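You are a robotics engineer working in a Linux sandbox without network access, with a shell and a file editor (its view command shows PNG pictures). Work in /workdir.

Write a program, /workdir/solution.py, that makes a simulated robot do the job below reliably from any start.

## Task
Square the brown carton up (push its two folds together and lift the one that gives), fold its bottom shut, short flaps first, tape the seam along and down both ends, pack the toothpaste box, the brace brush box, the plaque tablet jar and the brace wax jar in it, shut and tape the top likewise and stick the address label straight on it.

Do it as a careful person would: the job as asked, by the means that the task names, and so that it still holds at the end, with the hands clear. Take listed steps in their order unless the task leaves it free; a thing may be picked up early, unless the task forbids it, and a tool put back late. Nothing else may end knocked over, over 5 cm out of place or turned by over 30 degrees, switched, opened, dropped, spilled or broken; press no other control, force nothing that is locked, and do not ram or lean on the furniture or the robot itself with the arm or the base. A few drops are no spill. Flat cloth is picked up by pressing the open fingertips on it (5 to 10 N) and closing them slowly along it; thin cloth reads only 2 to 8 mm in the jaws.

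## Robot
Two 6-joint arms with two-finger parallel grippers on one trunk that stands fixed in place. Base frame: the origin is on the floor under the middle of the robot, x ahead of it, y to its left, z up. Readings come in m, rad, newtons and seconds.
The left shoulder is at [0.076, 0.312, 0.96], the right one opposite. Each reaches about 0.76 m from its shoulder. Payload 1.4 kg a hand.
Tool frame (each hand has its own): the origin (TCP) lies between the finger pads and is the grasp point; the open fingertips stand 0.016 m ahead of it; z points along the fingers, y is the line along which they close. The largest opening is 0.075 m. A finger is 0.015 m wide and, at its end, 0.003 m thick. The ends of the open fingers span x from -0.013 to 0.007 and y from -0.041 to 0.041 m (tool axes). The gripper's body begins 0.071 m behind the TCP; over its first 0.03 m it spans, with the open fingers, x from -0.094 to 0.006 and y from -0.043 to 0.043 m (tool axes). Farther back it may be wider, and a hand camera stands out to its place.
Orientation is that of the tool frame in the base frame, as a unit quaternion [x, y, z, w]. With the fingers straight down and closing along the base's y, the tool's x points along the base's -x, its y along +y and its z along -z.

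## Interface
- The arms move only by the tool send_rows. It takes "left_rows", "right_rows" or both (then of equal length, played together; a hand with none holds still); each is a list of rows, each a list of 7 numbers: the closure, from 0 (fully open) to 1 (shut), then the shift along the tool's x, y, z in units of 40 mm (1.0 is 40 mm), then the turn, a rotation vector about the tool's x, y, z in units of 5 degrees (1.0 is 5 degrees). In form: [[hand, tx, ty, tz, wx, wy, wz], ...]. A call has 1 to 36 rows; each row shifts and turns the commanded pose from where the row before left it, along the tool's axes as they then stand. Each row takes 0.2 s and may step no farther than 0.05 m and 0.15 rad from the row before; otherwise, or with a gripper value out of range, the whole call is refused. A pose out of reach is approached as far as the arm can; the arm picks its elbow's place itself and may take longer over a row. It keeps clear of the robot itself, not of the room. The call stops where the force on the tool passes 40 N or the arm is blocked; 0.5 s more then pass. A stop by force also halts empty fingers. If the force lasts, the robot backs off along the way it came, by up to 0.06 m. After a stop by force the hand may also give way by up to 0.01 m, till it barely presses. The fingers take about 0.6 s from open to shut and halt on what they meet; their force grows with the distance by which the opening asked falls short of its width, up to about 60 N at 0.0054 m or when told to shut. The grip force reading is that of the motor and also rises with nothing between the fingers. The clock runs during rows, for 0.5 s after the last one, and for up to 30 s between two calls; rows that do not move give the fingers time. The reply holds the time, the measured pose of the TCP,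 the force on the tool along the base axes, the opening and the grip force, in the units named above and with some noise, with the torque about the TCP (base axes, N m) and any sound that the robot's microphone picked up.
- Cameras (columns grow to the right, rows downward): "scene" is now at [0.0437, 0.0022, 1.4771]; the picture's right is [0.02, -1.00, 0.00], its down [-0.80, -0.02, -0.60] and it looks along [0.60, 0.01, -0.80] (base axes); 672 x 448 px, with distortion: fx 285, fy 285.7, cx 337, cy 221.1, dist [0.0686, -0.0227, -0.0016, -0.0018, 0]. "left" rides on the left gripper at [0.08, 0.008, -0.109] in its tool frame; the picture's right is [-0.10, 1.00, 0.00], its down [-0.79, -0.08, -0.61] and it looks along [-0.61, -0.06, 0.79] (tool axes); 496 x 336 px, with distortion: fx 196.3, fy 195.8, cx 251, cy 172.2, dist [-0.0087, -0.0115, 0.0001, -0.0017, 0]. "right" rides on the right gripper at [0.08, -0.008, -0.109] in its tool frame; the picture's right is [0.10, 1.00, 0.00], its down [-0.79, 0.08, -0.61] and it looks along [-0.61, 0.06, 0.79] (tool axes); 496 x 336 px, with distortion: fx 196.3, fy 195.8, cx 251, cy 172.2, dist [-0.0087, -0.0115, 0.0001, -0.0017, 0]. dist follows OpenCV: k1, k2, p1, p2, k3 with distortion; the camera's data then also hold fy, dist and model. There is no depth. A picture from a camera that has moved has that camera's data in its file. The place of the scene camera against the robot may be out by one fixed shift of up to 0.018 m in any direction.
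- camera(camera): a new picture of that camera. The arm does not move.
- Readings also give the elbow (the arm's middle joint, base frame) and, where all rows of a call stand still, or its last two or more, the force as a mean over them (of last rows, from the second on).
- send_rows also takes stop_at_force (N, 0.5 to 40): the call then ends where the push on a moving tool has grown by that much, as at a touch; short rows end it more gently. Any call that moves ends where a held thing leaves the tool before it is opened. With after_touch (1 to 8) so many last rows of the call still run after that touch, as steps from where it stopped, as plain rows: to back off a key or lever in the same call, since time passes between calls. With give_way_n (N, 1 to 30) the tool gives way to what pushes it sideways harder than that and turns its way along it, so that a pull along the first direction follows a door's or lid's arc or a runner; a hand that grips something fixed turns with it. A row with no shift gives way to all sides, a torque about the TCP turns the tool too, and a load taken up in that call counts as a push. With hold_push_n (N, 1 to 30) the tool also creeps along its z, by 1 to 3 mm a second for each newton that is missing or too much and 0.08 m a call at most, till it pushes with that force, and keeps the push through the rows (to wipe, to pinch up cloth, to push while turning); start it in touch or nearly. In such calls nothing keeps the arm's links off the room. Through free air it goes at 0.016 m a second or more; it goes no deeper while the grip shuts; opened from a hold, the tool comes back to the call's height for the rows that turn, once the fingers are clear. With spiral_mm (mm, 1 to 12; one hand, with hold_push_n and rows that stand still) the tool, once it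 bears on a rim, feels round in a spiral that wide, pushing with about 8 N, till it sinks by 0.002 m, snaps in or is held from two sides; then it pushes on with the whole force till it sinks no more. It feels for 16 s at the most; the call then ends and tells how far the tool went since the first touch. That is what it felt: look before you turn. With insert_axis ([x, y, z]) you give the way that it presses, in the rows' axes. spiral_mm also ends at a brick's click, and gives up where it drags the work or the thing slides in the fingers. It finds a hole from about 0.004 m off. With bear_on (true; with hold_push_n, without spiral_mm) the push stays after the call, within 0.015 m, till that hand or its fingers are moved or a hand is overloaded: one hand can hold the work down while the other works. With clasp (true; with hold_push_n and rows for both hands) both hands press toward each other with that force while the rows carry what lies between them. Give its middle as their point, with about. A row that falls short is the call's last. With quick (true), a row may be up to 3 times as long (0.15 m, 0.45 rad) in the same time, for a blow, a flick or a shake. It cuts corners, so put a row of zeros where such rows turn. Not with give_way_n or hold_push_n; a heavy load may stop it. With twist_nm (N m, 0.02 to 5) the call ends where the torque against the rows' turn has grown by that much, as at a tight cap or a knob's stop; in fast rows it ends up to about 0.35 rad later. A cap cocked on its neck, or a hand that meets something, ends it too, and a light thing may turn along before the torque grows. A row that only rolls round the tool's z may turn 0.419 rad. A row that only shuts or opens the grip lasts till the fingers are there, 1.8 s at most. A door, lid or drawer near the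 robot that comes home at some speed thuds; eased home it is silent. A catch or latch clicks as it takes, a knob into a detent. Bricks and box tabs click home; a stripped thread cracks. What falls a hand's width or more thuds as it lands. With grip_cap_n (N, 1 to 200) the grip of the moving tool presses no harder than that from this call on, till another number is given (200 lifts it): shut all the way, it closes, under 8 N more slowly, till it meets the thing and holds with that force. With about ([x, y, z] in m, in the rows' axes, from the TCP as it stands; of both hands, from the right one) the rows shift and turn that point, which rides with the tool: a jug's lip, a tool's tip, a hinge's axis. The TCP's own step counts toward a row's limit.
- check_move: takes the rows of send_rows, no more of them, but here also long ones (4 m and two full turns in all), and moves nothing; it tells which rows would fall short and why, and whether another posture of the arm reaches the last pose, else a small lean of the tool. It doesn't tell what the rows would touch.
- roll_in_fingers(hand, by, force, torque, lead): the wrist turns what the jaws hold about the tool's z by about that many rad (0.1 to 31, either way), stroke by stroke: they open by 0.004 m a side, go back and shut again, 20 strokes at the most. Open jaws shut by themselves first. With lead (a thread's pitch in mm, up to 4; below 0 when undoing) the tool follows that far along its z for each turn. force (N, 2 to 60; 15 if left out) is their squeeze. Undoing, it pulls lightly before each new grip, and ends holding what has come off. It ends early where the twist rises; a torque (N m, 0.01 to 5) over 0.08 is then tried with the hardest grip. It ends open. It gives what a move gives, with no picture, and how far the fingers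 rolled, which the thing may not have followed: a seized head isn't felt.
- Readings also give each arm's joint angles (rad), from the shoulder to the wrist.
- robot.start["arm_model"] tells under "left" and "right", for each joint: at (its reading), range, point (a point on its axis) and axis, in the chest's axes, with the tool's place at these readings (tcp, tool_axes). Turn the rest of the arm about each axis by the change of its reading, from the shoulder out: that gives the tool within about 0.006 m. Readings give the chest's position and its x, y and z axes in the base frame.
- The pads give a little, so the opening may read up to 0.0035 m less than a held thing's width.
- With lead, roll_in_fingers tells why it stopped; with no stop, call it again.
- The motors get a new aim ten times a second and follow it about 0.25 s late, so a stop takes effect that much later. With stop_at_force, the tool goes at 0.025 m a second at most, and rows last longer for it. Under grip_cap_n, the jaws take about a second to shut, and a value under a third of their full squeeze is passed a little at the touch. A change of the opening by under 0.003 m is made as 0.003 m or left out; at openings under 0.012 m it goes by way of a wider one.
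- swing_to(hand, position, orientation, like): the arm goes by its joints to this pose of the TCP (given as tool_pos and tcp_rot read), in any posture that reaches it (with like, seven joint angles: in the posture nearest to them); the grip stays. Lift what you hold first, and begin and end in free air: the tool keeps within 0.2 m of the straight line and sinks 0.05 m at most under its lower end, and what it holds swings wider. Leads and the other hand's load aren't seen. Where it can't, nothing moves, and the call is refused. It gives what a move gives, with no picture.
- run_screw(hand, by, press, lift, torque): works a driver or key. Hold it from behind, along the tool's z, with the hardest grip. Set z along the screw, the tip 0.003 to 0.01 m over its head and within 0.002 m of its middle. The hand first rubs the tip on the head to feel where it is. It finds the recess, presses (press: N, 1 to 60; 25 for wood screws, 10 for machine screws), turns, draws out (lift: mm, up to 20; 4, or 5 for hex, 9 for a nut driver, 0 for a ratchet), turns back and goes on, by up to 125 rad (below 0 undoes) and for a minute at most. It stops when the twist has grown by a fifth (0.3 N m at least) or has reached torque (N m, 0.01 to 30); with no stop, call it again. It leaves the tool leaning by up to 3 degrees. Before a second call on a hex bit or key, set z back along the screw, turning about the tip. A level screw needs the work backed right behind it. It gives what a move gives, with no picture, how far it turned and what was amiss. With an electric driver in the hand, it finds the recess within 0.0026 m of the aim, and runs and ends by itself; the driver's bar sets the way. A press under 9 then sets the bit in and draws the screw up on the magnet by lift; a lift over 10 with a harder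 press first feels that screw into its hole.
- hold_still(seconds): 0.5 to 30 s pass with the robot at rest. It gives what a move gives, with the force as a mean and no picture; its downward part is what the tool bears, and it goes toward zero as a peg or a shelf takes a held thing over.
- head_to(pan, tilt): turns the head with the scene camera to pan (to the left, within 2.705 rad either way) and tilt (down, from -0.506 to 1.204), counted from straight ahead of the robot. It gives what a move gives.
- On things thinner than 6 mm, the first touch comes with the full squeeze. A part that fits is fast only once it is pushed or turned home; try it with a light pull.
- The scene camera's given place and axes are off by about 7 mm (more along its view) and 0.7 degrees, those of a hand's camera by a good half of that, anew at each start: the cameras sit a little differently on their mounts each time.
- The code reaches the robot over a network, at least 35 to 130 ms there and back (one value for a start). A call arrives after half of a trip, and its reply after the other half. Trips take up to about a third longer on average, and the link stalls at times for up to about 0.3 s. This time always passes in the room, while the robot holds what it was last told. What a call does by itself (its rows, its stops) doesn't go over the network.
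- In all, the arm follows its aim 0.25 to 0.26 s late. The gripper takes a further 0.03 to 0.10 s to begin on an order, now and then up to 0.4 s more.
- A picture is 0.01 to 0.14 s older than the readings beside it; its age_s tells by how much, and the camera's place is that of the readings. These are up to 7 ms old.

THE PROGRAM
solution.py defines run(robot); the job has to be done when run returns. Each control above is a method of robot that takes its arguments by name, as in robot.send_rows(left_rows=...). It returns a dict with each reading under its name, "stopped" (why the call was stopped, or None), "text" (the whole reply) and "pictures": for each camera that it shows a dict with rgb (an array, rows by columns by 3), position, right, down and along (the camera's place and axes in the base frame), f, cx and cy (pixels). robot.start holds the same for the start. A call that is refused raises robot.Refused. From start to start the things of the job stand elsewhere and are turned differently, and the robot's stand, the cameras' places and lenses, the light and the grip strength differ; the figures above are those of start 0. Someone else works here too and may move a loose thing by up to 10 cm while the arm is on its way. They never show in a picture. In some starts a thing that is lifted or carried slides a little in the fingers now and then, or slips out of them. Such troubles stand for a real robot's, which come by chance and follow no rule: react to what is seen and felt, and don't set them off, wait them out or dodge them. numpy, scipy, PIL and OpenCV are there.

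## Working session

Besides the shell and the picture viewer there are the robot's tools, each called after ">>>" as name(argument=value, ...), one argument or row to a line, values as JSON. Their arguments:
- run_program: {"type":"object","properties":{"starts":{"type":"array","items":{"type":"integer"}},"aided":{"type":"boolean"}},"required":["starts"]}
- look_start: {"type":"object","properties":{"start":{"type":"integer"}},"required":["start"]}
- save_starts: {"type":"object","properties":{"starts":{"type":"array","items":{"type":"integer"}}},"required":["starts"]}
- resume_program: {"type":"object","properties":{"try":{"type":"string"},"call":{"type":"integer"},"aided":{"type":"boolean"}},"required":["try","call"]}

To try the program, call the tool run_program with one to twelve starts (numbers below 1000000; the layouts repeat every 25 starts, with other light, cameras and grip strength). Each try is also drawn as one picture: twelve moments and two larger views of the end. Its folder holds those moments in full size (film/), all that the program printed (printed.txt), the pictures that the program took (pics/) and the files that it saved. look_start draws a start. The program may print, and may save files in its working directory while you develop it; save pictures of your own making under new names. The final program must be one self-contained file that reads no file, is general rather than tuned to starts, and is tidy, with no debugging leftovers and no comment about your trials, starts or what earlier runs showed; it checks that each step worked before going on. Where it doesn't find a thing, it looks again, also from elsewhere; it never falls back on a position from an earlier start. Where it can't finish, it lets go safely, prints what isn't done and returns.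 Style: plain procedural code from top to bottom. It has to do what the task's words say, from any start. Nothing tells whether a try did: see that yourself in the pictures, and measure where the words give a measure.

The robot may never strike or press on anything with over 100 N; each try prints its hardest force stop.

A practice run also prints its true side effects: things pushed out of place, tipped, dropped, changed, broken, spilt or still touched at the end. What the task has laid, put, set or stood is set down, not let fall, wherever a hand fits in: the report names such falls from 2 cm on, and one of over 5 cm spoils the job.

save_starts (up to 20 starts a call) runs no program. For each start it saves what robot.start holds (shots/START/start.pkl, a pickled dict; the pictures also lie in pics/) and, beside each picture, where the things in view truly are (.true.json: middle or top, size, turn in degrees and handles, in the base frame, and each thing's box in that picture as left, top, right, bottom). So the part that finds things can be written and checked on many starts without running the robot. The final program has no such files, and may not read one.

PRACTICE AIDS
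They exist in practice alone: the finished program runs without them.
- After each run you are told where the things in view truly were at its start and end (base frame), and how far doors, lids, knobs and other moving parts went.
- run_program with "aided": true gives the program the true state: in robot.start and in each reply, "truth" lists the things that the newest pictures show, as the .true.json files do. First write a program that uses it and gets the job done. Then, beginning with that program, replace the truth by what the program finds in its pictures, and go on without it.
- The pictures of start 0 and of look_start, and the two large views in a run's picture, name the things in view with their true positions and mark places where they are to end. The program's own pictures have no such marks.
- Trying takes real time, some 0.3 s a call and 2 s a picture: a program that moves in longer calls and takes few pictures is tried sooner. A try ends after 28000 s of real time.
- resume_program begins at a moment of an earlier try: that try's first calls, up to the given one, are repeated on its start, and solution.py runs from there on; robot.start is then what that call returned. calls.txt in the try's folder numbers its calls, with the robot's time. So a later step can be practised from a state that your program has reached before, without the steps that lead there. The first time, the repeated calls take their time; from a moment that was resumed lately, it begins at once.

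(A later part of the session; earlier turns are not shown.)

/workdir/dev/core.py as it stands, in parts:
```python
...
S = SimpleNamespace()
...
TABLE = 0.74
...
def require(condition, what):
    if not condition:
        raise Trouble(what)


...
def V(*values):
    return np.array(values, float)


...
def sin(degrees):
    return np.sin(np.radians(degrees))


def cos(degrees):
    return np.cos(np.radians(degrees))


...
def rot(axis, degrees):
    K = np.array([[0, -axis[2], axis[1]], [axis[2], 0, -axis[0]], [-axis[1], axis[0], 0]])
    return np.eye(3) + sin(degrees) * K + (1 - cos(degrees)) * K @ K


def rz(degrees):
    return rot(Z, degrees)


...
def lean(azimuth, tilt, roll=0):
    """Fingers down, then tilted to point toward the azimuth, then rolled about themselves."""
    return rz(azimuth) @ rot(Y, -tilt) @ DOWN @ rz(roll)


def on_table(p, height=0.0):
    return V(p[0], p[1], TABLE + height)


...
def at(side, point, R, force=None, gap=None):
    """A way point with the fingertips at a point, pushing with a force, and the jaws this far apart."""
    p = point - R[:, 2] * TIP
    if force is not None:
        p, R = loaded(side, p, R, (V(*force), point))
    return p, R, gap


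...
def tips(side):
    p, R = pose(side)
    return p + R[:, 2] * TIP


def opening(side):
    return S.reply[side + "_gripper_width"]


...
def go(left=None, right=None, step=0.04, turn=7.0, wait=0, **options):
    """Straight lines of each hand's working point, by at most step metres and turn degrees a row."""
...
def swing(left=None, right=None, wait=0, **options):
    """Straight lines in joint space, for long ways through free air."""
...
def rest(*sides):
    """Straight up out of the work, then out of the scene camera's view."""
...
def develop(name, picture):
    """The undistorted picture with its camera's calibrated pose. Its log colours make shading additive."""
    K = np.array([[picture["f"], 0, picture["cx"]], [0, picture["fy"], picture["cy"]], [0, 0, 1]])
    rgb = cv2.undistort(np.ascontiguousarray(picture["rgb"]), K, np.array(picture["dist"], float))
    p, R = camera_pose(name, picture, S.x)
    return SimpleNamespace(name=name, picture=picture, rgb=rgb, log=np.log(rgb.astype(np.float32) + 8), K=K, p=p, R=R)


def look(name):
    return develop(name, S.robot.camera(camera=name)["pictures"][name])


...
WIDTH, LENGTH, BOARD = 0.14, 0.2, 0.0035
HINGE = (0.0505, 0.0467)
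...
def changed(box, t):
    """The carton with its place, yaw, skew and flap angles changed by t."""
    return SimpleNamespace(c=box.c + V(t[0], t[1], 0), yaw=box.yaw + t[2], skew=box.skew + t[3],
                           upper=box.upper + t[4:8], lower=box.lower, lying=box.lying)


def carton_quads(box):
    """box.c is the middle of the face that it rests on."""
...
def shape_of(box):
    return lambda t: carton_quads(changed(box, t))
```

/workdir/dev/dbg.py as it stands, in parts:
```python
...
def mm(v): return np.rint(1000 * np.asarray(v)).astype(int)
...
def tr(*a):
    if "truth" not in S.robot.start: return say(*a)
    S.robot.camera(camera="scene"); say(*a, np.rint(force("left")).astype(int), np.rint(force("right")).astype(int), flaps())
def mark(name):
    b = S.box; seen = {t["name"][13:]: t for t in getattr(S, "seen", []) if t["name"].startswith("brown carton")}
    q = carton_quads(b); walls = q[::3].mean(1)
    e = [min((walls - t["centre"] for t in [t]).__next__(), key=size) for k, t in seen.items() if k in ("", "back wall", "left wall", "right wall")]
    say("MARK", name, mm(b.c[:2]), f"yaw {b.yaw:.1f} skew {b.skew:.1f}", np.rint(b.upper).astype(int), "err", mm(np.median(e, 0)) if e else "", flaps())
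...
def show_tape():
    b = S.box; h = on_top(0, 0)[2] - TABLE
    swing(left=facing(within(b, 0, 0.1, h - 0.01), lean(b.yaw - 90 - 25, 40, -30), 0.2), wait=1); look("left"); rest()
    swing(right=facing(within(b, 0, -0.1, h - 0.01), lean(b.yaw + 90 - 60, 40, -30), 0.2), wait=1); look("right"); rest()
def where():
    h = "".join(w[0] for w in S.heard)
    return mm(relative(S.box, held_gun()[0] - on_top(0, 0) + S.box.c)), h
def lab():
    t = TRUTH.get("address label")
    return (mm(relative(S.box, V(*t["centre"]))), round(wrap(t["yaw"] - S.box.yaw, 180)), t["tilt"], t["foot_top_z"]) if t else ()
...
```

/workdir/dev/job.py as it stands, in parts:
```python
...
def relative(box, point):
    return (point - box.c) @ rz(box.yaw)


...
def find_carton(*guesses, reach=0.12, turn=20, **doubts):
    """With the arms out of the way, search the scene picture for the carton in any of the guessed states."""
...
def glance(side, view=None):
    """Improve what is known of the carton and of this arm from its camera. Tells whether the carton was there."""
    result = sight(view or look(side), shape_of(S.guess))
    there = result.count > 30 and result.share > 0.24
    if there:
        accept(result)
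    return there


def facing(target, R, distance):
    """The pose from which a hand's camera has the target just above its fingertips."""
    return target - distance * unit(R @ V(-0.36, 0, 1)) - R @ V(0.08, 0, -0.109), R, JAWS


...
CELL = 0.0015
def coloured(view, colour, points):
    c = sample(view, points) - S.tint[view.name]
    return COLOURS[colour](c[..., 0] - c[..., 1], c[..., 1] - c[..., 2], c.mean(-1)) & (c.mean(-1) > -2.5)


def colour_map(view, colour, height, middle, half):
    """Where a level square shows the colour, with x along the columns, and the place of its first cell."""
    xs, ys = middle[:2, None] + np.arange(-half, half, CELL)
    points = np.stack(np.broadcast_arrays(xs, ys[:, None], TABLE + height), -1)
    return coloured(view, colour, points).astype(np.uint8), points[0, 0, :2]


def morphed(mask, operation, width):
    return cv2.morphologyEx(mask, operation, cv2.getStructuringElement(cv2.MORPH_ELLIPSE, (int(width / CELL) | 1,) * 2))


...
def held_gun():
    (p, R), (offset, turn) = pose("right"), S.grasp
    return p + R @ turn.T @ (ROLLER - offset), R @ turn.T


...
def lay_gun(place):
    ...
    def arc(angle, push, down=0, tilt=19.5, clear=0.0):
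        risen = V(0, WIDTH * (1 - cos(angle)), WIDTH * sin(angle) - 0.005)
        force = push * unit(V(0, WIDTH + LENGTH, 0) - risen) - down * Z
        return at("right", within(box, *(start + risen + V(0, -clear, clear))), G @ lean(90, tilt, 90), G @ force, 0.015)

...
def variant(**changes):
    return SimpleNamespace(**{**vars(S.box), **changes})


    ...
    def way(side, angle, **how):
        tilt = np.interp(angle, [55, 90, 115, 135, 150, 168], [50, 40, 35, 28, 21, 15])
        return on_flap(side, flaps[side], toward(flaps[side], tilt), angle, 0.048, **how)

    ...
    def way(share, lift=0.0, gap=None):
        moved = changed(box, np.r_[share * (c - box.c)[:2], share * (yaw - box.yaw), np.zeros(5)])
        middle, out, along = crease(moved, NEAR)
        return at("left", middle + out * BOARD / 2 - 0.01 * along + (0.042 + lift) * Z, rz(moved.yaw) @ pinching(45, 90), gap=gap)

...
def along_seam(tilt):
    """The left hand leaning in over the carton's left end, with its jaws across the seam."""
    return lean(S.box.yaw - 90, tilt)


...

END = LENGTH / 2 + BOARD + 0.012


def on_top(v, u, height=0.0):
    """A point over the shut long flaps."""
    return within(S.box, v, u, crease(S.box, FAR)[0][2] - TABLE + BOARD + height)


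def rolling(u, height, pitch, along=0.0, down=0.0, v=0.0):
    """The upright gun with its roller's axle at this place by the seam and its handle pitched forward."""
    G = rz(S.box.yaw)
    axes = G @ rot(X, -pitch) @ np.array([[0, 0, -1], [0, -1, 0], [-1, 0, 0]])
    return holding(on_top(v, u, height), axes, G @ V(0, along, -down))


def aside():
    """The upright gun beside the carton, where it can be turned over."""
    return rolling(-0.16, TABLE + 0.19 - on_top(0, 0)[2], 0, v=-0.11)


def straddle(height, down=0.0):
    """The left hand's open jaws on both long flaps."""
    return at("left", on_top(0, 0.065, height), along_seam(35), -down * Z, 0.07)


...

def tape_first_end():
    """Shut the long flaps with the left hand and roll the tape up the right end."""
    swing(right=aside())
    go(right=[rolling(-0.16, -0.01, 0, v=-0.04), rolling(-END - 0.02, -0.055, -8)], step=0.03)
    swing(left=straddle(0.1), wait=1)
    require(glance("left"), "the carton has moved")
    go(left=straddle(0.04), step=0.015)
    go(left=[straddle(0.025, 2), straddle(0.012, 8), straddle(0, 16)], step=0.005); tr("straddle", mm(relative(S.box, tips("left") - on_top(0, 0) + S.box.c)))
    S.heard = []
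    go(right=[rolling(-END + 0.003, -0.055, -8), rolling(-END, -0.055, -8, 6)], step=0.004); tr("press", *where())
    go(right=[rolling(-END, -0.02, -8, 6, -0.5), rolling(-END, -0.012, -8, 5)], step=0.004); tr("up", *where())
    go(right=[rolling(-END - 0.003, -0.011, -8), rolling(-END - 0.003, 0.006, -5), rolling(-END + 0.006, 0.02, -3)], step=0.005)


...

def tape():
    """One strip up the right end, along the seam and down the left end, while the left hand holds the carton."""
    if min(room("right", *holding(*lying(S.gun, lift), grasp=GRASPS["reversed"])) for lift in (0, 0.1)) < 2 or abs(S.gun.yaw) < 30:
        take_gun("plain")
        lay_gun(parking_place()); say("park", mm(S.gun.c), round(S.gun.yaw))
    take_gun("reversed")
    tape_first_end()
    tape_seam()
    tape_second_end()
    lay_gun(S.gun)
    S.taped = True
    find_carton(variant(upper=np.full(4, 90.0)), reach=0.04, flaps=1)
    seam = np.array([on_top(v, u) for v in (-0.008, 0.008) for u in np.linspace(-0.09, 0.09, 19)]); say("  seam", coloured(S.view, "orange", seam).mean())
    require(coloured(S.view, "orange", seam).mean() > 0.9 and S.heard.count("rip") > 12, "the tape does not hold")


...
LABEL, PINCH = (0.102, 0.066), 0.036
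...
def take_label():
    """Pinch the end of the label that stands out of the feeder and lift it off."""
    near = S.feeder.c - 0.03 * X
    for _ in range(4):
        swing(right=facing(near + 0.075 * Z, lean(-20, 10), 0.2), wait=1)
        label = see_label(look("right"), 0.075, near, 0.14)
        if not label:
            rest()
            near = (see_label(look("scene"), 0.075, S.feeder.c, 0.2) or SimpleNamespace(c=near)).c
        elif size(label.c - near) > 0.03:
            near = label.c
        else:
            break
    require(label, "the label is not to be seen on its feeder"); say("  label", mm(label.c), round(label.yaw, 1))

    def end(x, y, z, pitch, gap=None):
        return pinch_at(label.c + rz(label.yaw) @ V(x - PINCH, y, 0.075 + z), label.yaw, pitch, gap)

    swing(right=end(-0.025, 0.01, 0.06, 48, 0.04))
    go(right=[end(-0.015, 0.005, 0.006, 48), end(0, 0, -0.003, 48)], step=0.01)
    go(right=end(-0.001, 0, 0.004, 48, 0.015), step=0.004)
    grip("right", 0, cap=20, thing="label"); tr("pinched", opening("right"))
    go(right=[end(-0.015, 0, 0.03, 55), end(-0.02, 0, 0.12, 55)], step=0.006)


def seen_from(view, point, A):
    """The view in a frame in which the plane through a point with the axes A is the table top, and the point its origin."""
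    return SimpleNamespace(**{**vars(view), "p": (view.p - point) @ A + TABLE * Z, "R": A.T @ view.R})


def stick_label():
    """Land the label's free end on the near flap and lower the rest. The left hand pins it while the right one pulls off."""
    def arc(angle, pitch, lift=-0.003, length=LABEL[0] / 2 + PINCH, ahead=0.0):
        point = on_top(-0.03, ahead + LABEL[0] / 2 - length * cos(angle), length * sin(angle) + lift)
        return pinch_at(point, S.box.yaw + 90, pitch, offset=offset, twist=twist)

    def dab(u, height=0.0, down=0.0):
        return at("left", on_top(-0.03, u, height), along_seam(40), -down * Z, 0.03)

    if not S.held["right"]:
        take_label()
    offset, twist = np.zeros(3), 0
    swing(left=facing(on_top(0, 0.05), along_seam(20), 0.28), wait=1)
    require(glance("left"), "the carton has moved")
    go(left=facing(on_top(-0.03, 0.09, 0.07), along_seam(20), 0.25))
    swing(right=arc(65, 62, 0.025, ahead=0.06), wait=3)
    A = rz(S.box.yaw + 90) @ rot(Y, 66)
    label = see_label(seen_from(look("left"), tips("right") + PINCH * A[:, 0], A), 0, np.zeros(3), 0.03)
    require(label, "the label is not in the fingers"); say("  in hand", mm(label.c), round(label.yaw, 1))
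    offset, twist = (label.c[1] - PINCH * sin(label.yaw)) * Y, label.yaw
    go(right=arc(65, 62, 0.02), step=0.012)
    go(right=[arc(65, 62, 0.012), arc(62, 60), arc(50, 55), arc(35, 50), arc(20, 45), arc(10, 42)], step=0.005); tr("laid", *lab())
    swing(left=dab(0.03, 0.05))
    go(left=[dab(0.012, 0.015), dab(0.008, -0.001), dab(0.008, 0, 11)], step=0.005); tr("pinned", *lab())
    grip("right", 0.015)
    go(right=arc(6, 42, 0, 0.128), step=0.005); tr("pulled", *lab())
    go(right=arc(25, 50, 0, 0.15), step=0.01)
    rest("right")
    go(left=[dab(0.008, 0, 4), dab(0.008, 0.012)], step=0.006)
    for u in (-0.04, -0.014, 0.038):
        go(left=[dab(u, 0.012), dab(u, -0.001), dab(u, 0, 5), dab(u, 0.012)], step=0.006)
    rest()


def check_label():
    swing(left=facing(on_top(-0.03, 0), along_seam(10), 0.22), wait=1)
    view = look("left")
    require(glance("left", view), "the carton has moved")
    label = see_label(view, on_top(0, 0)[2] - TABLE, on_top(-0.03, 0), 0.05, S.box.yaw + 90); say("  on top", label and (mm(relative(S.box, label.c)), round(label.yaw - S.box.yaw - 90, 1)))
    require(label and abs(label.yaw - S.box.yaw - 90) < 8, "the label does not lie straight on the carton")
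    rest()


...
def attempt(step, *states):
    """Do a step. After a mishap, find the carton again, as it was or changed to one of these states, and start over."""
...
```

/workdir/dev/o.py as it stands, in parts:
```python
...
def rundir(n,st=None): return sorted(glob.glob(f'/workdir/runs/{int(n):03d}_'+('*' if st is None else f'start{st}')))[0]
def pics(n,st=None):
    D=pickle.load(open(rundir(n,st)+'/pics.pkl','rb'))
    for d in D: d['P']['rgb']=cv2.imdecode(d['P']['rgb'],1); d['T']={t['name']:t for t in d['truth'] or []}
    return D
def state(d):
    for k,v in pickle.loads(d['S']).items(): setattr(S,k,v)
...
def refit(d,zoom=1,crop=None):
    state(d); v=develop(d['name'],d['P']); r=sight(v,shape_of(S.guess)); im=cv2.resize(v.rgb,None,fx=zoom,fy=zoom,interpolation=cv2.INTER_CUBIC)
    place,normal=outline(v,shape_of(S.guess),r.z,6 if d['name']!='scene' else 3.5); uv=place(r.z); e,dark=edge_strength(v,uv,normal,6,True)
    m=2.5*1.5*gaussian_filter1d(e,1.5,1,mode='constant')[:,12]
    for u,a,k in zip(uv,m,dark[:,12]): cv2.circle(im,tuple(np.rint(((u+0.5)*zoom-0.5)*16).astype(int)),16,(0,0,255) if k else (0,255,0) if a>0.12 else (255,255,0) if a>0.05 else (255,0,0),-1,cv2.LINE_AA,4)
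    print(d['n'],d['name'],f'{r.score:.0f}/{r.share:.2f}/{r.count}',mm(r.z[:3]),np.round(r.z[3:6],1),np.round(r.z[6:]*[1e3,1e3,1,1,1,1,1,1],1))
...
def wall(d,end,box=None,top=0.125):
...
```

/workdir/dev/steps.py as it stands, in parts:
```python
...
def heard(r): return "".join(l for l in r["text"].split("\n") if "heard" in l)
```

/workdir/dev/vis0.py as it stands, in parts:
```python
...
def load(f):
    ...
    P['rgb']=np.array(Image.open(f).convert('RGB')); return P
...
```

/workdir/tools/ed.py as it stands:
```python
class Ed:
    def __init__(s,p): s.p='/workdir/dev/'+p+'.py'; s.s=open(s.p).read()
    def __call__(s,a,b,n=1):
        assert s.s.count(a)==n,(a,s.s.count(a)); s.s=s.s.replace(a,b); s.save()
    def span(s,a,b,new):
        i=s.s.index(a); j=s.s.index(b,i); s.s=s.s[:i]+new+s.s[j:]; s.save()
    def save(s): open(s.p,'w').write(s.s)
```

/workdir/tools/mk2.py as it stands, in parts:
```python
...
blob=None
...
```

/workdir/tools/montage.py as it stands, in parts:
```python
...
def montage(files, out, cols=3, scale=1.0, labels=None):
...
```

View /workdir/tmp/m.png

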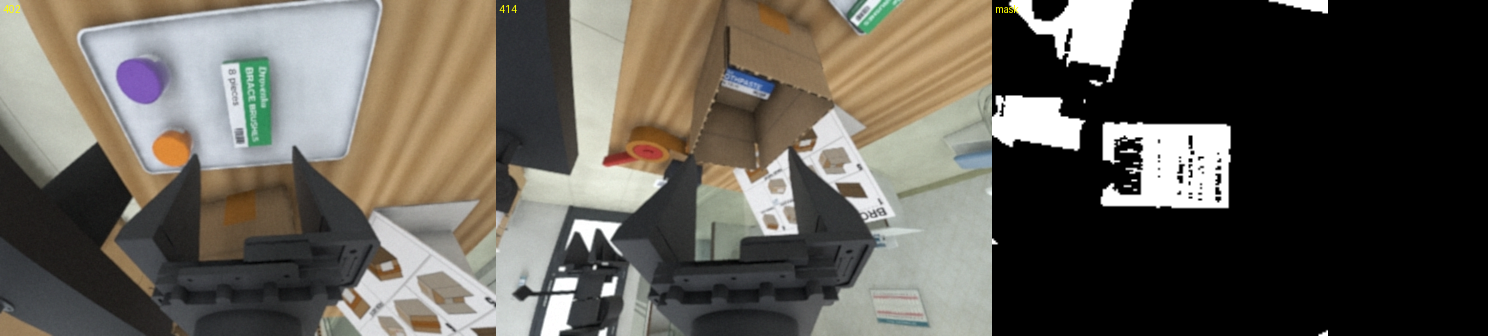

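```bash
cd /workdir
cat > tmp/e.py <<'E'
import sys; sys.path.insert(0,'/workdir/tools')
from ed import Ed
c=Ed('core'); j=Ed('job')
c('''def shape_of(box):
    return lambda t: carton_quads(changed(box, t))''','''def shape_of(box):
    """The panels whose edges show, as a function of the changes t. Of a shut top only the rim shows."""
    def quads(t):
        panel = carton_quads(changed(box, t))
        if box.upper.min() < 80:
            return panel
        walls = panel[::3] + V(0, 0, 1, 1)[:, None] * Z * (HINGE[0] + BOARD - V(*HINGE, *HINGE))[:, None, None]
        return np.r_[walls, panel[2::3][:0 if box.lower else 4], walls[None, :, 3]]
    return quads''')
j.span('LABEL, PINCH =','def pinch_at','''LABEL, PINCH = V(0.102, 0.066), 0.036


def see_label(view, height, near, reach, yaw=0):
    """The place and yaw at which the label's outline has most white inside it and least around it."""
    mask, origin = colour_map(view, "white", height, near, reach + 48 * CELL)
    mask = cv2.GaussianBlur(morphed(mask, cv2.MORPH_CLOSE, 0.008).astype(np.float32), (0, 0), 1.2)
    grid, found = np.stack(np.meshgrid(*[np.arange(-48, 49) * CELL] * 2), -1), []
    for turn in np.arange(yaw - 40, yaw + 40, 1.0):
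        beyond = (abs(grid @ rz(turn)[:2, :2]) - LABEL / 2).max(-1)
        inside = np.clip(0.5 - beyond / CELL, 0, 1)
        around = (1 - inside) * (beyond < 0.008)
        _, score, _, cell = cv2.minMaxLoc(cv2.matchTemplate(mask, (inside / inside.sum() - around / around.sum()).astype(np.float32), cv2.TM_CCORR))
        found.append(SimpleNamespace(c=on_table(origin + (V(*cell) + 48) * CELL), yaw=turn, score=score))
    return max((label for label in found if label.score > 0.45), key=lambda label: label.score, default=None)


''')
E
python3 tmp/e.py; cat > tmp/a.py <<'E'
exec(open('/workdir/dev/o.py').read())
ims=[];lab=[]
def show(l): return l and (mm(l.c[:2]),l.yaw,round(l.score,2))
for st,ns in ((2,(622,633)),(9,(660,671,690,702))):
    D=pics(90,st)
    for d in D:
        if d['n'] in ns:
            state(d); v=develop(d['name'],d['P']); t=d['T'].get('address label'); t0=time.time()
            if d['name']=='right': l=see_label(v,0.075,S.feeder.c-0.03*X,0.14)
            elif d['n'] in (633,671):
                A = rz(S.box.yaw + 90) @ rot(Y, 66); l=see_label(seen_from(v, tips("right") + PINCH * A[:, 0], A),0,np.zeros(3),0.03)
            else: l=see_label(v, on_top(0, 0)[2] - TABLE, on_top(-0.03, 0), 0.05, S.box.yaw + 90)
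            print(st,d['n'],show(l),t and (mm(t['centre']),t['yaw']),round(time.time()-t0,2))
        if d['n'] in (607,645):
            state(d); print(' scene',show(see_label(develop('scene',d['P']),0.075,S.feeder.c,0.2)),mm(d['T']['address label']['centre']) if 'address label' in d['T'] else '')
    for d in D:
        if d['n'] in ((630,) if st==2 else (668,690,697,699,702)): ims.append(refit(d)); lab.append(str(d['n']))
    for d in D:
        if d['n'] in ((301,307,330,607,639) if st==2 else (320,645,694)) and d['name']=='scene':
            state(d); S.robot=SimpleNamespace(camera=lambda camera:{'pictures':{'scene':d['P']}}); rest=lambda *a:None; del_robot=1
            say=lambda *a:print('  ',*a)
            b=find_carton(variant(upper=np.full(4,90.)),flaps=8,skew=4); print(st,d['n'],mm(b.c[:2]),round(b.yaw,1),round(b.skew,1),b.upper)
montage(ims,'/workdir/tmp/m.png',3,1,lab)
E
python3 tmp/a.py
```

```text
 scene (array([ 414, -488]), np.float64(-4.0), 0.77) [ 426 -485  815]
2 622 (array([ 414, -491]), np.float64(-4.0), 0.88) (array([ 426, -485,  815]), -94.0) 0.13
2 633 (array([ 4, -3]), np.float64(1.0), 0.79) (array([387,  23, 908]), 54.0) 0.13
 scene None [ 234 -442  942]
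630 left 21/0.60/52 [ 1 -1  1] [-0.1 -0.  -0.1] [-0.9  0.3  0.5 -1.9 -0.1  0.  -0.2  0. ]
     scene ['14/45', '16/48', '-15/15', '-11/19', '-13/18'] 0.78
2 301 [468 -17] 8.9 92.1 [90. 90. 90. 90.]
     scene ['8/26', '8/26', '5/23', '0/18', '9/26'] 0.48
2 330 [485 -15] 4.8 92.4 [90. 90. 90. 90.]
     scene ['0/36', '-2/33', '-4/31', '-4/31', '-13/13'] 0.72
2 607 [468 -10] 53.5 86.8 [90. 90. 90. 90.]
     scene ['2/37', '-15/13', '-3/32', '-7/28', '-11/16'] 0.74
2 639 [468 -10] 53.7 86.3 [90. 90. 90. 90.]
 scene (array([ 428, -472]), np.float64(1.0), 0.77) [ 422 -474  815]
9 660 (array([ 430, -475]), np.float64(2.0), 0.87) (array([ 422, -474,  815]), -89.0) 0.14
9 671 (array([15, -5]), np.float64(2.0), 0.76) (array([367,  32, 904]), 53.0) 0.13
9 690 (array([434, -15]), np.float64(143.56770026553164), 0.82) (array([429, -18, 845]), 53.0) 0.15
9 702 (array([433, -14]), np.float64(142.57817384908043), 0.82) (array([429, -18, 845]), 53.0) 0.15
668 left 20/0.51/44 [ 0 -1  1] [-0.2 -0.  -0. ] [-1.3  1.1 -0.2  0.  -0.   0.  -0.1  0. ]
690 left 12/0.43/29 [-1 -1 -2] [-0.1  0.1 -0.1] [-0.2  1.3 -0.   0.4 -0.3  0.  -0.1  0. ]
697 left 18/0.55/42 [ 0 -1  1] [-0.2 -0.1 -0.1] [-1.   0.6  0.2 -1.5 -2.   0.  -4.8  0. ]
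699 right 23/0.52/48 [0 1 2] [ 0.   0.1 -0. ] [ 0.4 -0.3 -0.1 -0.1 -1.3  0.  -6.1  0. ]
702 left 12/0.41/28 [-1 -1 -1] [-0.1  0.1  0. ] [ 0.5  0.  -0.2 -0.3 -1.8  0.  -4.   0. ]
     scene ['7/35', '5/34', '-1/28', '2/31', '-14/13'] 0.58
9 320 [454 -22] 54.1 93.1 [90. 90. 90. 90.]
     scene ['-9/29', '-22/9', '-13/25', '-11/27', '-17/20'] 0.66
9 645 [462   1] 54.0 86.6 [90. 90. 90. 90.]
     scene ['-14/25', '-25/10', '-25/8', '-19/20', '-27/7'] 0.53
9 694 [463   2] 53.8 86.0 [90. 90. 90. 90.]
```

View /workdir/tmp/m.png

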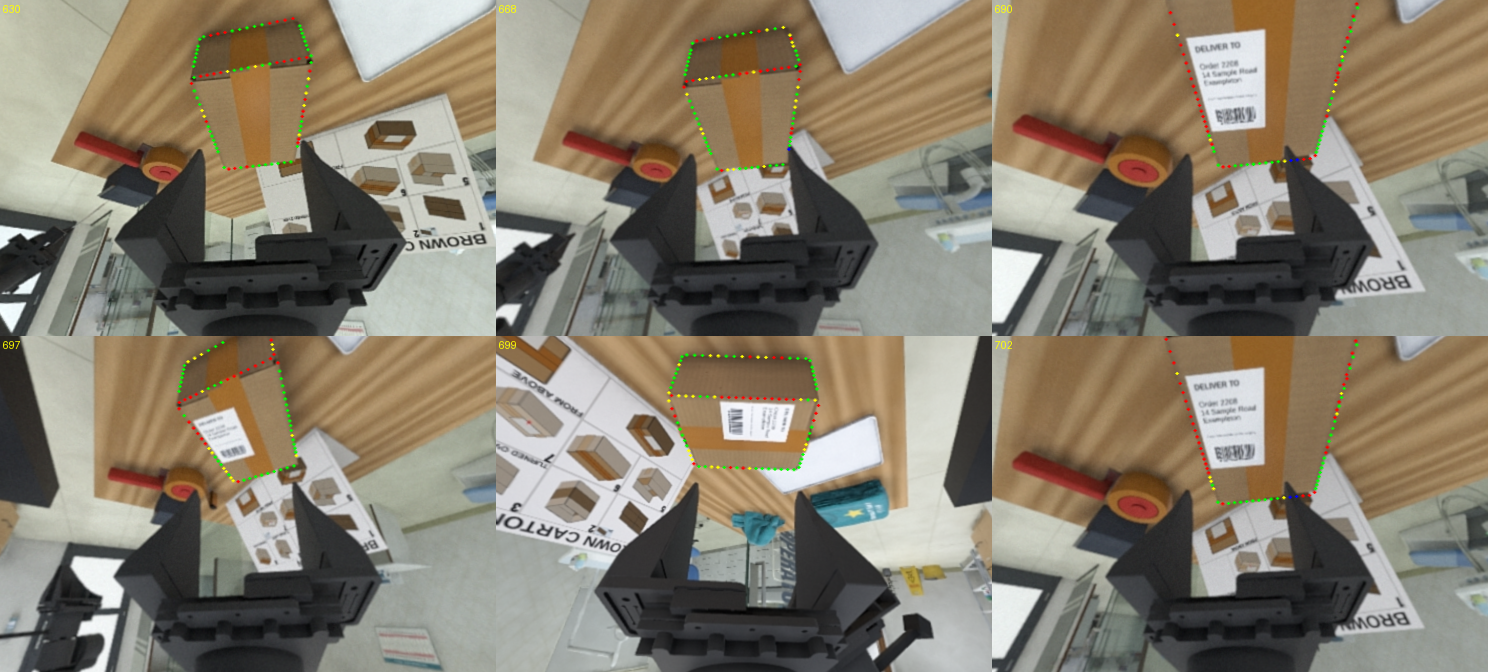

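```bash
cd /workdir && cat runs/08[6-9]_*/log.txt runs/090_*/log.txt | grep " sight" | awk '{split($4,a,"/"); if (a[2]<0.42 || a[3]<45) print $1,$3,$4}' | tr '\n' ';'; echo; grep -c " sight" runs/090_start9/log.txt; grep "MARK" runs/090_start2/log.txt | cut -c1-100 | tail -4
```

```text
[10] left 41/0.41/74;[10] left 40/0.35/75;[10] left 30/0.35/55;[17] right 33/0.34/61;[17] right 37/0.35/65;[17] right 28/0.33/51;[65] left 36/0.41/74;[10] left 30/0.38/58;[53] left 37/0.35/64;[76] left 35/0.35/65;[10] left 36/0.39/72;[10] left 29/0.32/51;[17] right 31/0.33/58;[17] right 39/0.37/70;[17] right 31/0.37/57;[42] left 44/0.41/78;[65] left 32/0.36/60;[10] left 42/0.41/74;[10] left 42/0.36/75;[10] left 29/0.34/54;[17] right 31/0.33/58;[17] right 36/0.33/60;[17] right 27/0.32/49;[78] left 31/0.32/59;[80] right 32/0.38/71;[258] left 19/0.31/40;[312] left 18/0.28/38;[10] left 29/0.34/54;[17] right 32/0.39/56;[56] left 35/0.33/61;[10] left 37/0.39/72;[10] left 29/0.36/57;[17] right 31/0.33/59;[17] right 40/0.35/66;[17] right 31/0.36/56;[55] left 45/0.39/74;[78] left 37/0.41/73;[96] left 45/0.39/94;[98] right 48/0.41/97;[256] left 17/0.27/35;[310] left 21/0.32/42;[364] left 20/0.31/41;[10] left 34/0.30/54;[10] left 38/0.32/67;[10] left 25/0.26/40;[17] right 40/0.41/73;[17] right 32/0.39/59;[35] left 26/0.26/47;[58] left 35/0.39/73;[76] left 52/0.41/97;[251] left 23/0.29/41;[10] left 44/0.40/79;[10] left 26/0.32/50;[56] left 37/0.35/65;[79] left 31/0.33/60;[10] left 35/0.36/63;[10] left 39/0.36/75;[10] left 26/0.31/47;[17] right 38/0.39/71;[17] right 32/0.40/60;[35] left 25/0.24/47;[58] left 30/0.31/57;[76] left 51/0.41/98;[10] left 44/0.39/77;[10] left 28/0.36/54;[17] right 34/0.40/57;[68] left 36/0.35/65;[91] left 34/0.33/61;[414] left 55/0.39/92;[642] left 5/0.09/11;[644] left 9/0.16/20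;[651] left 11/0.19/24;[658] left 3/0.05/5;[660] left 10/0.15/21;[10] left 34/0.31/56;[10] left 37/0.32/65;[10] left 27/0.36/55;[17] right 34/0.41/62;[35] left 30/0.33/60;[58] left 31/0.30/56;[448] left 41/0.38/81;[690] left 14/0.34/30;[702] left 15/0.41/35;
55
[530] MARK near [463 -15] yaw 53.4 skew 87.1 [-2 90 50 91] err [-9 -5  0]  |[512  49 792] -36 90
[555] MARK far [470 -11] yaw 53.3 skew 87.6 [48 89 53 90] err [-9 -5  0]  |[519  54 792] -36 90
[607] MARK tape [470 -11] yaw 53.6 skew 86.2 [90 90 90 90] err [-10  -5   0]  |[519  54 792] -36 90
[620] MARK gun [470 -11] yaw 53.6 skew 86.2 [90 90 90 90] err [-10  -5   0]  |[519  54 792] -36 90
```

```bash
cd /workdir && cat > tmp/e.py <<'E'
import sys; sys.path.insert(0,'/workdir/tools')
from ed import Ed
c=Ed('core'); j=Ed('job')
j('there = result.count > 30 and result.share > 0.24','there = result.count * result.share > 7')
j.span('def straddle(','def tape():','''def straddle(height, down=0.0, back=0.0):
    """The left hand's open jaws on both long flaps, pushing down and back toward the right end."""
    return at("left", on_top(0, 0.065, height), along_seam(35), rz(S.box.yaw) @ V(0, -back, -down), 0.07)


def steady(height, down=0.0, v=0.05):
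    """The shut left hand on the far flap, out of the gun's way."""
    return at("left", on_top(v, 0.02, height), lean(-82, 60, -30), -down * Z, 0)


def rips():
    """How often the tape has been heard to come off its roll, as it does while it is being laid."""
    return S.heard.count("rip")


def shut_long_flaps():
    """Bring the upright gun before the right end, then press both long flaps down with the left hand."""
    swing(right=aside())
    go(right=[rolling(-0.16, -0.01, 0, v=-0.04), rolling(-END - 0.02, -TAIL[0], -8)], step=0.03)
    swing(left=straddle(0.1), wait=1)
    require(glance("left"), "the carton has moved")
    go(left=straddle(0.04), step=0.015)
    go(left=[straddle(0.025, 2), straddle(0.012, 8), straddle(0, 16)], step=0.005); tr("straddle", mm(relative(S.box, tips("left") - on_top(0, 0) + S.box.c)))


def tape_first_end(push):
    """Roll up the right end, hop over its edge and roll on to the middle. Tells whether the tape came along."""
    go(right=[rolling(-END + 0.003, -TAIL[0], -8), rolling(-END, -TAIL[0], -8, push)], left=[straddle(0, 16), straddle(0, 16, push - 3)], step=0.004); tr("press", *where())
    go(right=[rolling(-END, -0.02, -8, push, -0.5), rolling(-END, -0.012, -8, push - 1)], step=0.004); tr("up", *where())
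    before = rips()
    go(right=[rolling(-END - 0.003, -0.011, -8), rolling(-END - 0.003, 0.006, -5), rolling(-END + 0.006, 0.02, -3)], left=straddle(0, 16), step=0.005)
    for u in (-0.089, -0.076):
        go(right=[rolling(u, 0.02, 0), rolling(u, 0.008, 0), rolling(u, 0.01, 0, 0, push)], step=0.004); tr("land", *where())
        if held_gun()[0][2] > on_top(0, 0)[2] - 0.003:
            break
        go(right=[rolling(-END - 0.003, 0.006, -5), rolling(-END + 0.006, 0.025, -3)], step=0.005)
    go(right=rolling(-0.015, 0.01, 0, 0.5, push), step=0.006); tr("mid", *where())
    if rips() > before + 1:
        return True
    go(right=[rolling(-0.015, 0.03, 0), rolling(-END - 0.015, 0.03, -5), rolling(-END - 0.015, -TAIL[0], -8)], step=0.012)


def tape_seam():
    """From the middle on the tape holds the flaps, so the left hand moves aside."""
    go(left=[straddle(0.004, 8), straddle(0.008), straddle(0.05)], step=0.008)
    go(left=[at("left", on_top(0.08, 0.1, 0.06), along_seam(45), gap=0), steady(0.05, v=0.12)])
    go(right=[rolling(0.03, 0.01, 15, 0, 7), rolling(0.08, 0.01, 45, 0, 7)], step=0.006, turn=3); tr("late", *where())
    go(left=[steady(0.03), steady(0.01)], step=0.015)
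    go(left=[steady(0), steady(0, 19)], step=0.005); tr("hold", mm(relative(S.box, tips("left") - on_top(0, 0) + S.box.c)))


def tape_second_end(push):
    """Roll to the edge, hop over it and roll down the left end. Tells whether the tape came along."""
    go(right=rolling(0.098, 0.01, 52, 0.3, push), step=0.004); tr("end", *where())
    top, before = (held_gun()[0] - on_top(0, 0))[2] - 0.012, rips()
    go(right=[rolling(0.1, top + 0.014, 52), rolling(END + 0.006, top + 0.008, 52), rolling(END + 0.006, top - 0.009, 52)], step=0.004); tr("edge", *where())
    go(right=[rolling(END, top - 0.009, 52, -1), rolling(END, top - 0.011, 52, 2 - push), rolling(END, top - 0.014, 52, -push, 0.5),
              rolling(END, -TAIL[1], 52, -push, 0.5)], step=0.004); tr("down", *where())
    if rips() > before:
        return True
    go(right=[rolling(END + 0.012, -TAIL[1], 52), rolling(END + 0.012, 0.03, 52), rolling(0.075, 0.03, 52)], step=0.012)
    go(right=[rolling(0.075, 0.01, 52), rolling(0.075, 0.01, 52, 0, push)], step=0.004)


def cut_tape():
    """Pitch the gun back till its blade cuts the tape, and take both hands off."""
    for pitch in (42, 32, 22):
        before = len(S.heard)
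        go(right=rolling(END + 0.0004 * (45 - pitch), 0.002 - TAIL[1], pitch, -3), step=0.004, turn=2); tr("cut", pitch, *where())
        if S.heard[before:][-1:] == ["snap"]:
            break
    go(right=[rolling(END + 0.012, 0.002 - TAIL[1], pitch), rolling(END + 0.025, 0.002 - TAIL[1], 40)], step=0.01); tr("off", *where())
    go(left=[steady(0.003, 6), steady(0.008), steady(0.06, v=0.09)], step=0.008)
    rest("left")
    go(right=[rolling(END + 0.03, 0.06, 30), rolling(0, 0.08, 10), aside()], step=0.03)


''')
j('END = LENGTH / 2 + BOARD + 0.012\n','END, TAIL = LENGTH / 2 + BOARD + 0.012, (0.055, 0.059)\n')
j('''    tape_first_end()
    tape_seam()
    tape_second_end()
    lay_gun(S.gun)
''','''    shut_long_flaps()
    S.heard = []
    require(any(tape_first_end(push) for push in (7, 8.5, 10)), "the tape does not stick")
    tape_seam()
    down = any(tape_second_end(push) for push in (7, 8.5))
    cut_tape()
    lay_gun(S.gun)
''')
j('''require(coloured(S.view, "orange", seam).mean() > 0.9 and S.heard.count("rip") > 12, "the tape does not hold")''','''require(down and coloured(S.view, "orange", seam).mean() > 0.9, "the tape does not hold")''')
j('''    swing(right=end(-0.025, 0.01, 0.06, 48, 0.04))
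''','''    swing(right=end(-0.03, 0.01, 0.05, 48, 0.05), wait=1)
    closer = see_label(look("right"), 0.075, label.c, 0.02, label.yaw); say("  closer", closer and (mm(closer.c), closer.yaw, round(closer.score, 2)))
''')
j('''    def arc(angle, pitch, lift=-0.003, length=LABEL[0] / 2 + PINCH, ahead=0.0):
        point = on_top(-0.03, ahead + LABEL[0] / 2 - length * cos(angle), length * sin(angle) + lift)
''','''    def arc(angle, pitch, lift=-0.003, beyond=0.0, ahead=0.0):
        point = on_top(-0.03, ahead + LABEL[0] / 2 - (length + beyond) * cos(angle), (length + beyond) * sin(angle) + lift)
''')
j('''    offset, twist = np.zeros(3), 0
''','''    length, offset, twist = LABEL[0] / 2 + PINCH, np.zeros(3), 0
''')
j('''    require(label, "the label is not in the fingers"); say("  in hand", mm(label.c), round(label.yaw, 1))
    offset, twist = (label.c[1] - PINCH * sin(label.yaw)) * Y, label.yaw
''','''    S.held["right"] = label and "label"
    require(label, "the label is not in the fingers"); say("  in hand", mm(label.c), round(label.yaw, 1))
    length, offset, twist = length + label.c[0], (label.c[1] - (PINCH + label.c[0]) * sin(label.yaw)) * Y, label.yaw
''')
j('arc(6, 42, 0, 0.128)','arc(6, 42, 0, 0.038)')
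j('arc(25, 50, 0, 0.15)','arc(25, 50, 0, 0.06)')
j('''    swing(left=facing(on_top(-0.03, 0), along_seam(10), 0.22), wait=1)''','''    swing(left=facing(on_top(0, 0.04), along_seam(15), 0.27), wait=1)''')
j('''thing="label"); tr("pinched", opening("right"))''','''thing="label"); tr("pinched", opening("right"), mm(tips("right")), TRUTH.get("address label", {}).get("centre"))''')
E
python3 tmp/e.py; cat > dev/e3.py <<'E'
def main():
    global TAIL
    TAIL = (0.034, 0.042)
    S.heard = []
    go(right=rolling(-END - 0.02, -TAIL[0], -8), step=0.02)
    require(any(tape_first_end(push) for push in (7, 8.5, 10)), "the tape does not stick")
    tape_seam()
    down = any(tape_second_end(push) for push in (7, 8.5))
    cut_tape()
    lay_gun(S.gun)
    S.taped = True
    find_carton(variant(upper=np.full(4, 90.0)), reach=0.04, flaps=1)
    show_tape()
    attempt(put_gun_back); mark("gun")
    attempt(stick_label); tr("label", *lab())
    attempt(check_label)
E
python3 tools/mk2.py dev/e3.py 90 568 2
```

```text
resume runs/090_start2 568
```

>>> resume_program(
  try="runs/090_start2",
  call=568,
  aided=true,
)

```text
start 2: the program ran to its end; ended at 1289 s after 94 calls; force stops 0; side effects: none; picture: runs/091_start2/film.png
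truly, at the start (base frame, m): brown carton middle [0.43, -0.012, 0.742], turned -77.0 degrees; toothpaste box middle [0.558, 0.24, 0.759], turned -90.0 degrees; brown carton inside top [0.387, -0.022, 0.813], turned -77.0 degrees; brace brush box middle [0.475, 0.24, 0.755], turned -90.0 degrees; plaque tablet jar middle [0.38, 0.28, 0.764], turned -90.0 degrees; brace wax jar middle [0.38, 0.202, 0.76], turned -90.0 degrees; address label middle [0.426, -0.485, 0.815], turned -94.0 degrees; brown carton back bottom flap middle [0.377, -0.167, 0.751], turned to 0.0 degrees (shut 90.0, open 0.0); brown carton front bottom flap middle [0.346, -0.031, 0.742], turned to 0.0 degrees (shut 90.0, open 0.0); brown carton left bottom flap middle [0.343, -0.001, 0.748], turned to 0.0 degrees (shut 90.0, open 0.0); brown carton back wall middle [0.461, -0.148, 0.751], turned to 178.0 degrees (shut 90.0, open 0.0); brown carton left wall middle [0.424, 0.017, 0.748], turned to 2.0 degrees (shut 90.0, open 0.0); folded teal t-shirt middle [0.444, 0.482, 0.792], turned -90.0 degrees; folded teal t-shirt middle [0.445, 0.483, 0.771], turned -89.0 degrees; brown carton back top flap middle [0.545, -0.129, 0.751], turned to 0.0 degrees (shut 90.0, open 0.0); brown carton front top flap middle [0.514, 0.007, 0.742], turned to 0.0 degrees (shut 90.0, open 0.0)
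truly, at the end (base frame, m): brown carton middle [0.519, 0.054, 0.792], turned -36.0 degrees; brown carton inside top [0.477, -0.004, 0.748], turned -36.0 degrees; address label middle [0.458, -0.03, 0.845], turned 54.0 degrees; folded teal t-shirt middle [0.444, 0.482, 0.792], turned -90.0 degrees; folded teal t-shirt middle [0.445, 0.483, 0.771], turned -89.0 degrees; label feeder middle [0.457, -0.487, 0.777], turned -94.0 degrees; folded teal t-shirt middle [0.449, 0.476, 0.75], turned -91.0 degrees; red tape gun middle [0.445, -0.327, 0.769], turned 3.0 degrees; white goods tray middle [0.46, 0.24, 0.745], turned -90.0 degrees
truly, parts that move: brown carton back bottom flap turns from 90 (shut) to 0 (open) degrees: 0 at the start, -21.6 to 90.4 on the way, 90 at the end; brown carton front bottom flap turns from 90 (shut) to 0 (open) degrees: 0 at the start, -1.5 to 90.4 on the way, 90 at the end; brown carton left bottom flap turns from 90 (shut) to 0 (open) degrees: 0 at the start, 0 to 163.8 on the way, 89.7 at the end; brown carton back wall turns from 90 (shut) to 0 (open) degrees: 178 at the start, 45 to 178 on the way, 92.8 at the end; brown carton left wall turns from 90 (shut) to 0 (open) degrees: 2 at the start, 2 to 135 on the way, 87.2 at the end; brown carton back top flap turns from 90 (shut) to 0 (open) degrees: 0 at the start, -0.2 to 90.4 on the way, 90.3 at the end; brown carton front top flap turns from 90 (shut) to 0 (open) degrees: 0 at the start, -14.1 to 90.4 on the way, 90.3 at the end; brown carton left top flap turns from 90 (shut) to 0 (open) degrees: 0 at the start, 0 to 164.3 on the way, 91.1 at the end
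```

```bash
cd /workdir; python3 tools/sum.py 91 -v | cut -c1-130; cat > tmp/a.py <<'E'
exec(open('/workdir/dev/o.py').read())
D=pics(91,2); H=[d for d in D if d['name']!='scene']
ims=[cv2.resize(wall(H[0],1),(430,336)),cv2.resize(wall(H[1],-1),(430,336)),np.ascontiguousarray(np.rot90(H[1]['P']['rgb'],2)),H[4]['P']['rgb'],H[-2]['P']['rgb'],H[-1]['P']['rgb']]
montage(ims,'/workdir/tmp/m.png',3,1,list('abcdef'))
E
python3 tmp/a.py
```

```text
== 091_start2
[572] press [   1 -109  -34] r [-2  2 16] [ 3 -3 -4] BTF=90 FTF=90 LTF=91 LW=87 RTF=91 |[519  54 792] -36 90
[574] up [   0 -110  -19] rr [-3  2 15] [ 3 -4 -5] BTF=90 FTF=90 LTF=91 LW=87 RTF=91 |[519  54 792] -36 90
[577] land [  1 -90  10] rrr [ 0  0 15] [2 1 3] BTF=90 FTF=90 LTF=91 LW=87 |[519  54 792] -36 90
[579] mid [  4 -21  10] rrrrr [ 0  0 15] [0 0 4] BTF=90 FTF=90 LTF=91 LW=87 |[519  54 792] -36 90
[584] late [-1 76  9] rrrrrrrrrr [-1  1  0] [ 0 -1  3] BTF=90 FTF=90 LTF=91 LW=87 |[519  54 792] -36 90
[587] hold [51 26 -4] [ 0  1 20] [1 0 3] BTF=90 FTF=90 LTF=91 LW=87 |[519  54 792] -36 90
[589] end [-3 95  9] rrrrrrrrrrrr [ 0  1 19] [ 1 -1  4] BTF=90 FTF=90 LTF=91 LW=87 |[519  54 792] -36 90
[591] edge [  1 123 -13] rrrrrrrrrrrr [ 0  0 18] [ 0  0 -4] BTF=90 FTF=90 LTF=91 LW=87 |[519  54 792] -36 90
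[593] down [ -3 114 -43] rrrrrrrrrrrrrrr [-1  0 18] [-6  4 -3] BTF=90 FTF=90 LTF=91 LW=87 |[519  54 792] -36 90
[595] cut 42 [ -2 115 -46] rrrrrrrrrrrrrrr [ 0  1 19] [-2  2 -4] BTF=90 FTF=90 LTF=91 LW=87 |[519  54 792] -36 90
[597] cut 32 [ -1 118 -44] rrrrrrrrrrrrrrrs [ 1  0 18] [-2  0 -5] BTF=90 FTF=90 LTF=91 LW=87 |[519  54 792] -36 90
[599] off [ -2 143 -46] rrrrrrrrrrrrrrrs [ 0  0 18] [ 0 -1 -4] BTF=90 FTF=90 LTF=91 LW=87 |[519  54 792] -36 90
[628] MARK gun [468 -10] yaw 53.5 skew 87.2 [90 90 90 90] err [-11  -5   0]  |[519  54 792] -36 90
[630]   label [ 414 -491  740] -4.0
[632]   closer (array([ 415, -493,  740]), np.float64(-5.0), 0.64)
[636] pinched 0.0004 [ 387 -492  827] [0.434, -0.487, 0.827] [0 0 0] [-3  2  5] BTF=90 |[519  54 792] -36 90
[642]   in hand [  0  -3 740] 0.0
[645] laid [-22   0 116] 0 2 [0.844, 0.868] [ 0 -1 -1] [-1  1  0] BTF=90 FTF=90 LTF=91 LW=87 |[519  54 792] -36 90
[648] pinned [-22  -1 116] 0 0 [0.844, 0.868] [-1  1 10] [-1  0  0] BTF=90 FTF=90 LTF=91 LW=87 |[519  54 792] -36 90
[651] pulled [-22  -5 105] 0 0 [0.844, 0.846] [ 0  0 11] [-2  0 -1] BTF=90 FTF=90 LTF=91 LW=87 |[519  54 792] -36 90
[659] label [-22  -4 105] 0 0 [0.844, 0.845] [ 0 -1 -2] [ 0 -1  0]  |[519  54 792] -36 90
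[661]   on top (array([-29,   1,   0]), np.float64(1.0))
```

View /workdir/tmp/m.png

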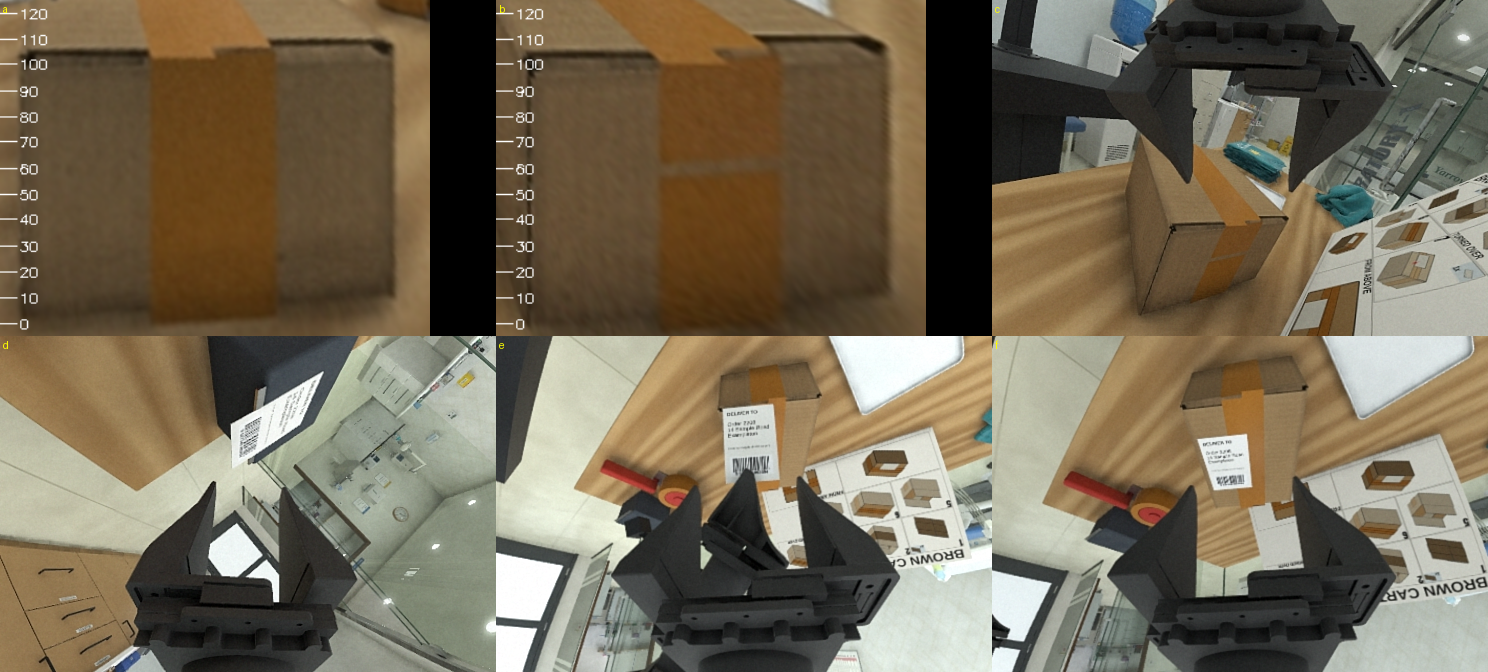

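```bash
cd /workdir
python3 tools/sum.py 87 0;python3 tools/sum.py 88 0; cat > tmp/a.py <<'E'
exec(open('/workdir/dev/o.py').read())
import re
for run,st in ((87,0),(88,0),(90,9)):
    sn=pickle.load(open(rundir(run,st)+'/snap.pkl','rb')); out=[]
    for n in sorted(sn):
        d=pickle.loads(sn[n]); r=d['reply']
        w,f=r['right_gripper_width'],r['right_grip_force']
        if 0.012<w<0.03 and f>20 or 'left the tool' in r.get('text',''): out.append(f"{n}:{w*1000:.0f}/{f:.0f}/z{r['right_tool_pos'][2]*1000-740:.0f}"+('!' if 'left the tool' in r.get('text','') else ''))
    print(run,st,' '.join(out[:24]))
E
python3 tmp/a.py
```

```text
== 087_start0
  [174] !! row 4 (right hand): the held thing left the tool
  [174] FAILED Lost('a move was cut short (row 4 (right hand): the held thing left the tool)') ['main:1540', 'tape:1188', 'take_gun:783', 'go:279', 'travel:270', 'play:253']
  cal17 room40 square67 stand85 short125 turn136 long168
== 088_start0
  [236] off [ -2 141 -59] rrrrrrrrrrrrrrrs [ 0  1 15] [-1 -2 -4] BBF=90 FBF=90 LBF=92 LW=87 RBF=91 |[410 -73 861] -35 90
  [246] MISHAP the tape does not hold tape:1216
  [290] off [ -5 142 -60] rrrrrrrrrrrrrrrs [-1  0 16] [ 0 -2 -4] BBF=90 FBF=90 LBF=92 LW=87 |[411 -74 861] -35 90
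  [300] MISHAP the tape does not hold tape:1216
  [320] !! row 31 (right hand): the held thing left the tool
  [320] MISHAP a move was cut short (row 31 (right hand): the held thing left the tool) tape:1209 tape_first_end:1171
  [330] MISHAP the tape gun is not to be seen tape:1208 take_gun:778
  [333] GAVE UP the tape gun is not to be seen
  cal19 square80 stand98 short136 turn147 long181 again248 again302 again326
87 0 21:22/60/z34 22:22/60/z44 23:22/61/z129 24:22/59/z134 25:22/60/z45 26:22/60/z34 172:22/60/z31 173:22/60/z42 174:0/46/z131!
88 0 24:22/60/z35 25:22/60/z45 26:22/60/z130 27:22/60/z134 28:22/60/z46 29:22/60/z35 185:22/60/z33 186:22/60/z45 187:22/60/z130 188:22/60/z129 189:22/60/z45 190:22/60/z32 198:22/60/z30 199:22/60/z43 200:22/60/z131 201:22/60/z381 202:22/60/z304 203:22/60/z304 204:22/60/z304 205:22/60/z304 206:22/60/z304 207:22/60/z304 208:22/60/z306 209:22/60/z306
90 9 24:22/52/z30 25:22/52/z43 26:22/52/z126 27:22/52/z131 28:22/52/z48 29:22/52/z30 201:22/52/z29 202:22/52/z40 203:22/52/z124 204:22/52/z127 205:22/52/z40 206:22/52/z30 214:22/52/z27 215:22/52/z40 216:22/52/z127 217:22/53/z371 218:22/52/z293 219:22/52/z294 220:22/52/z294 221:22/52/z294 222:22/52/z294 223:22/52/z294 224:22/52/z296 225:22/52/z296
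```

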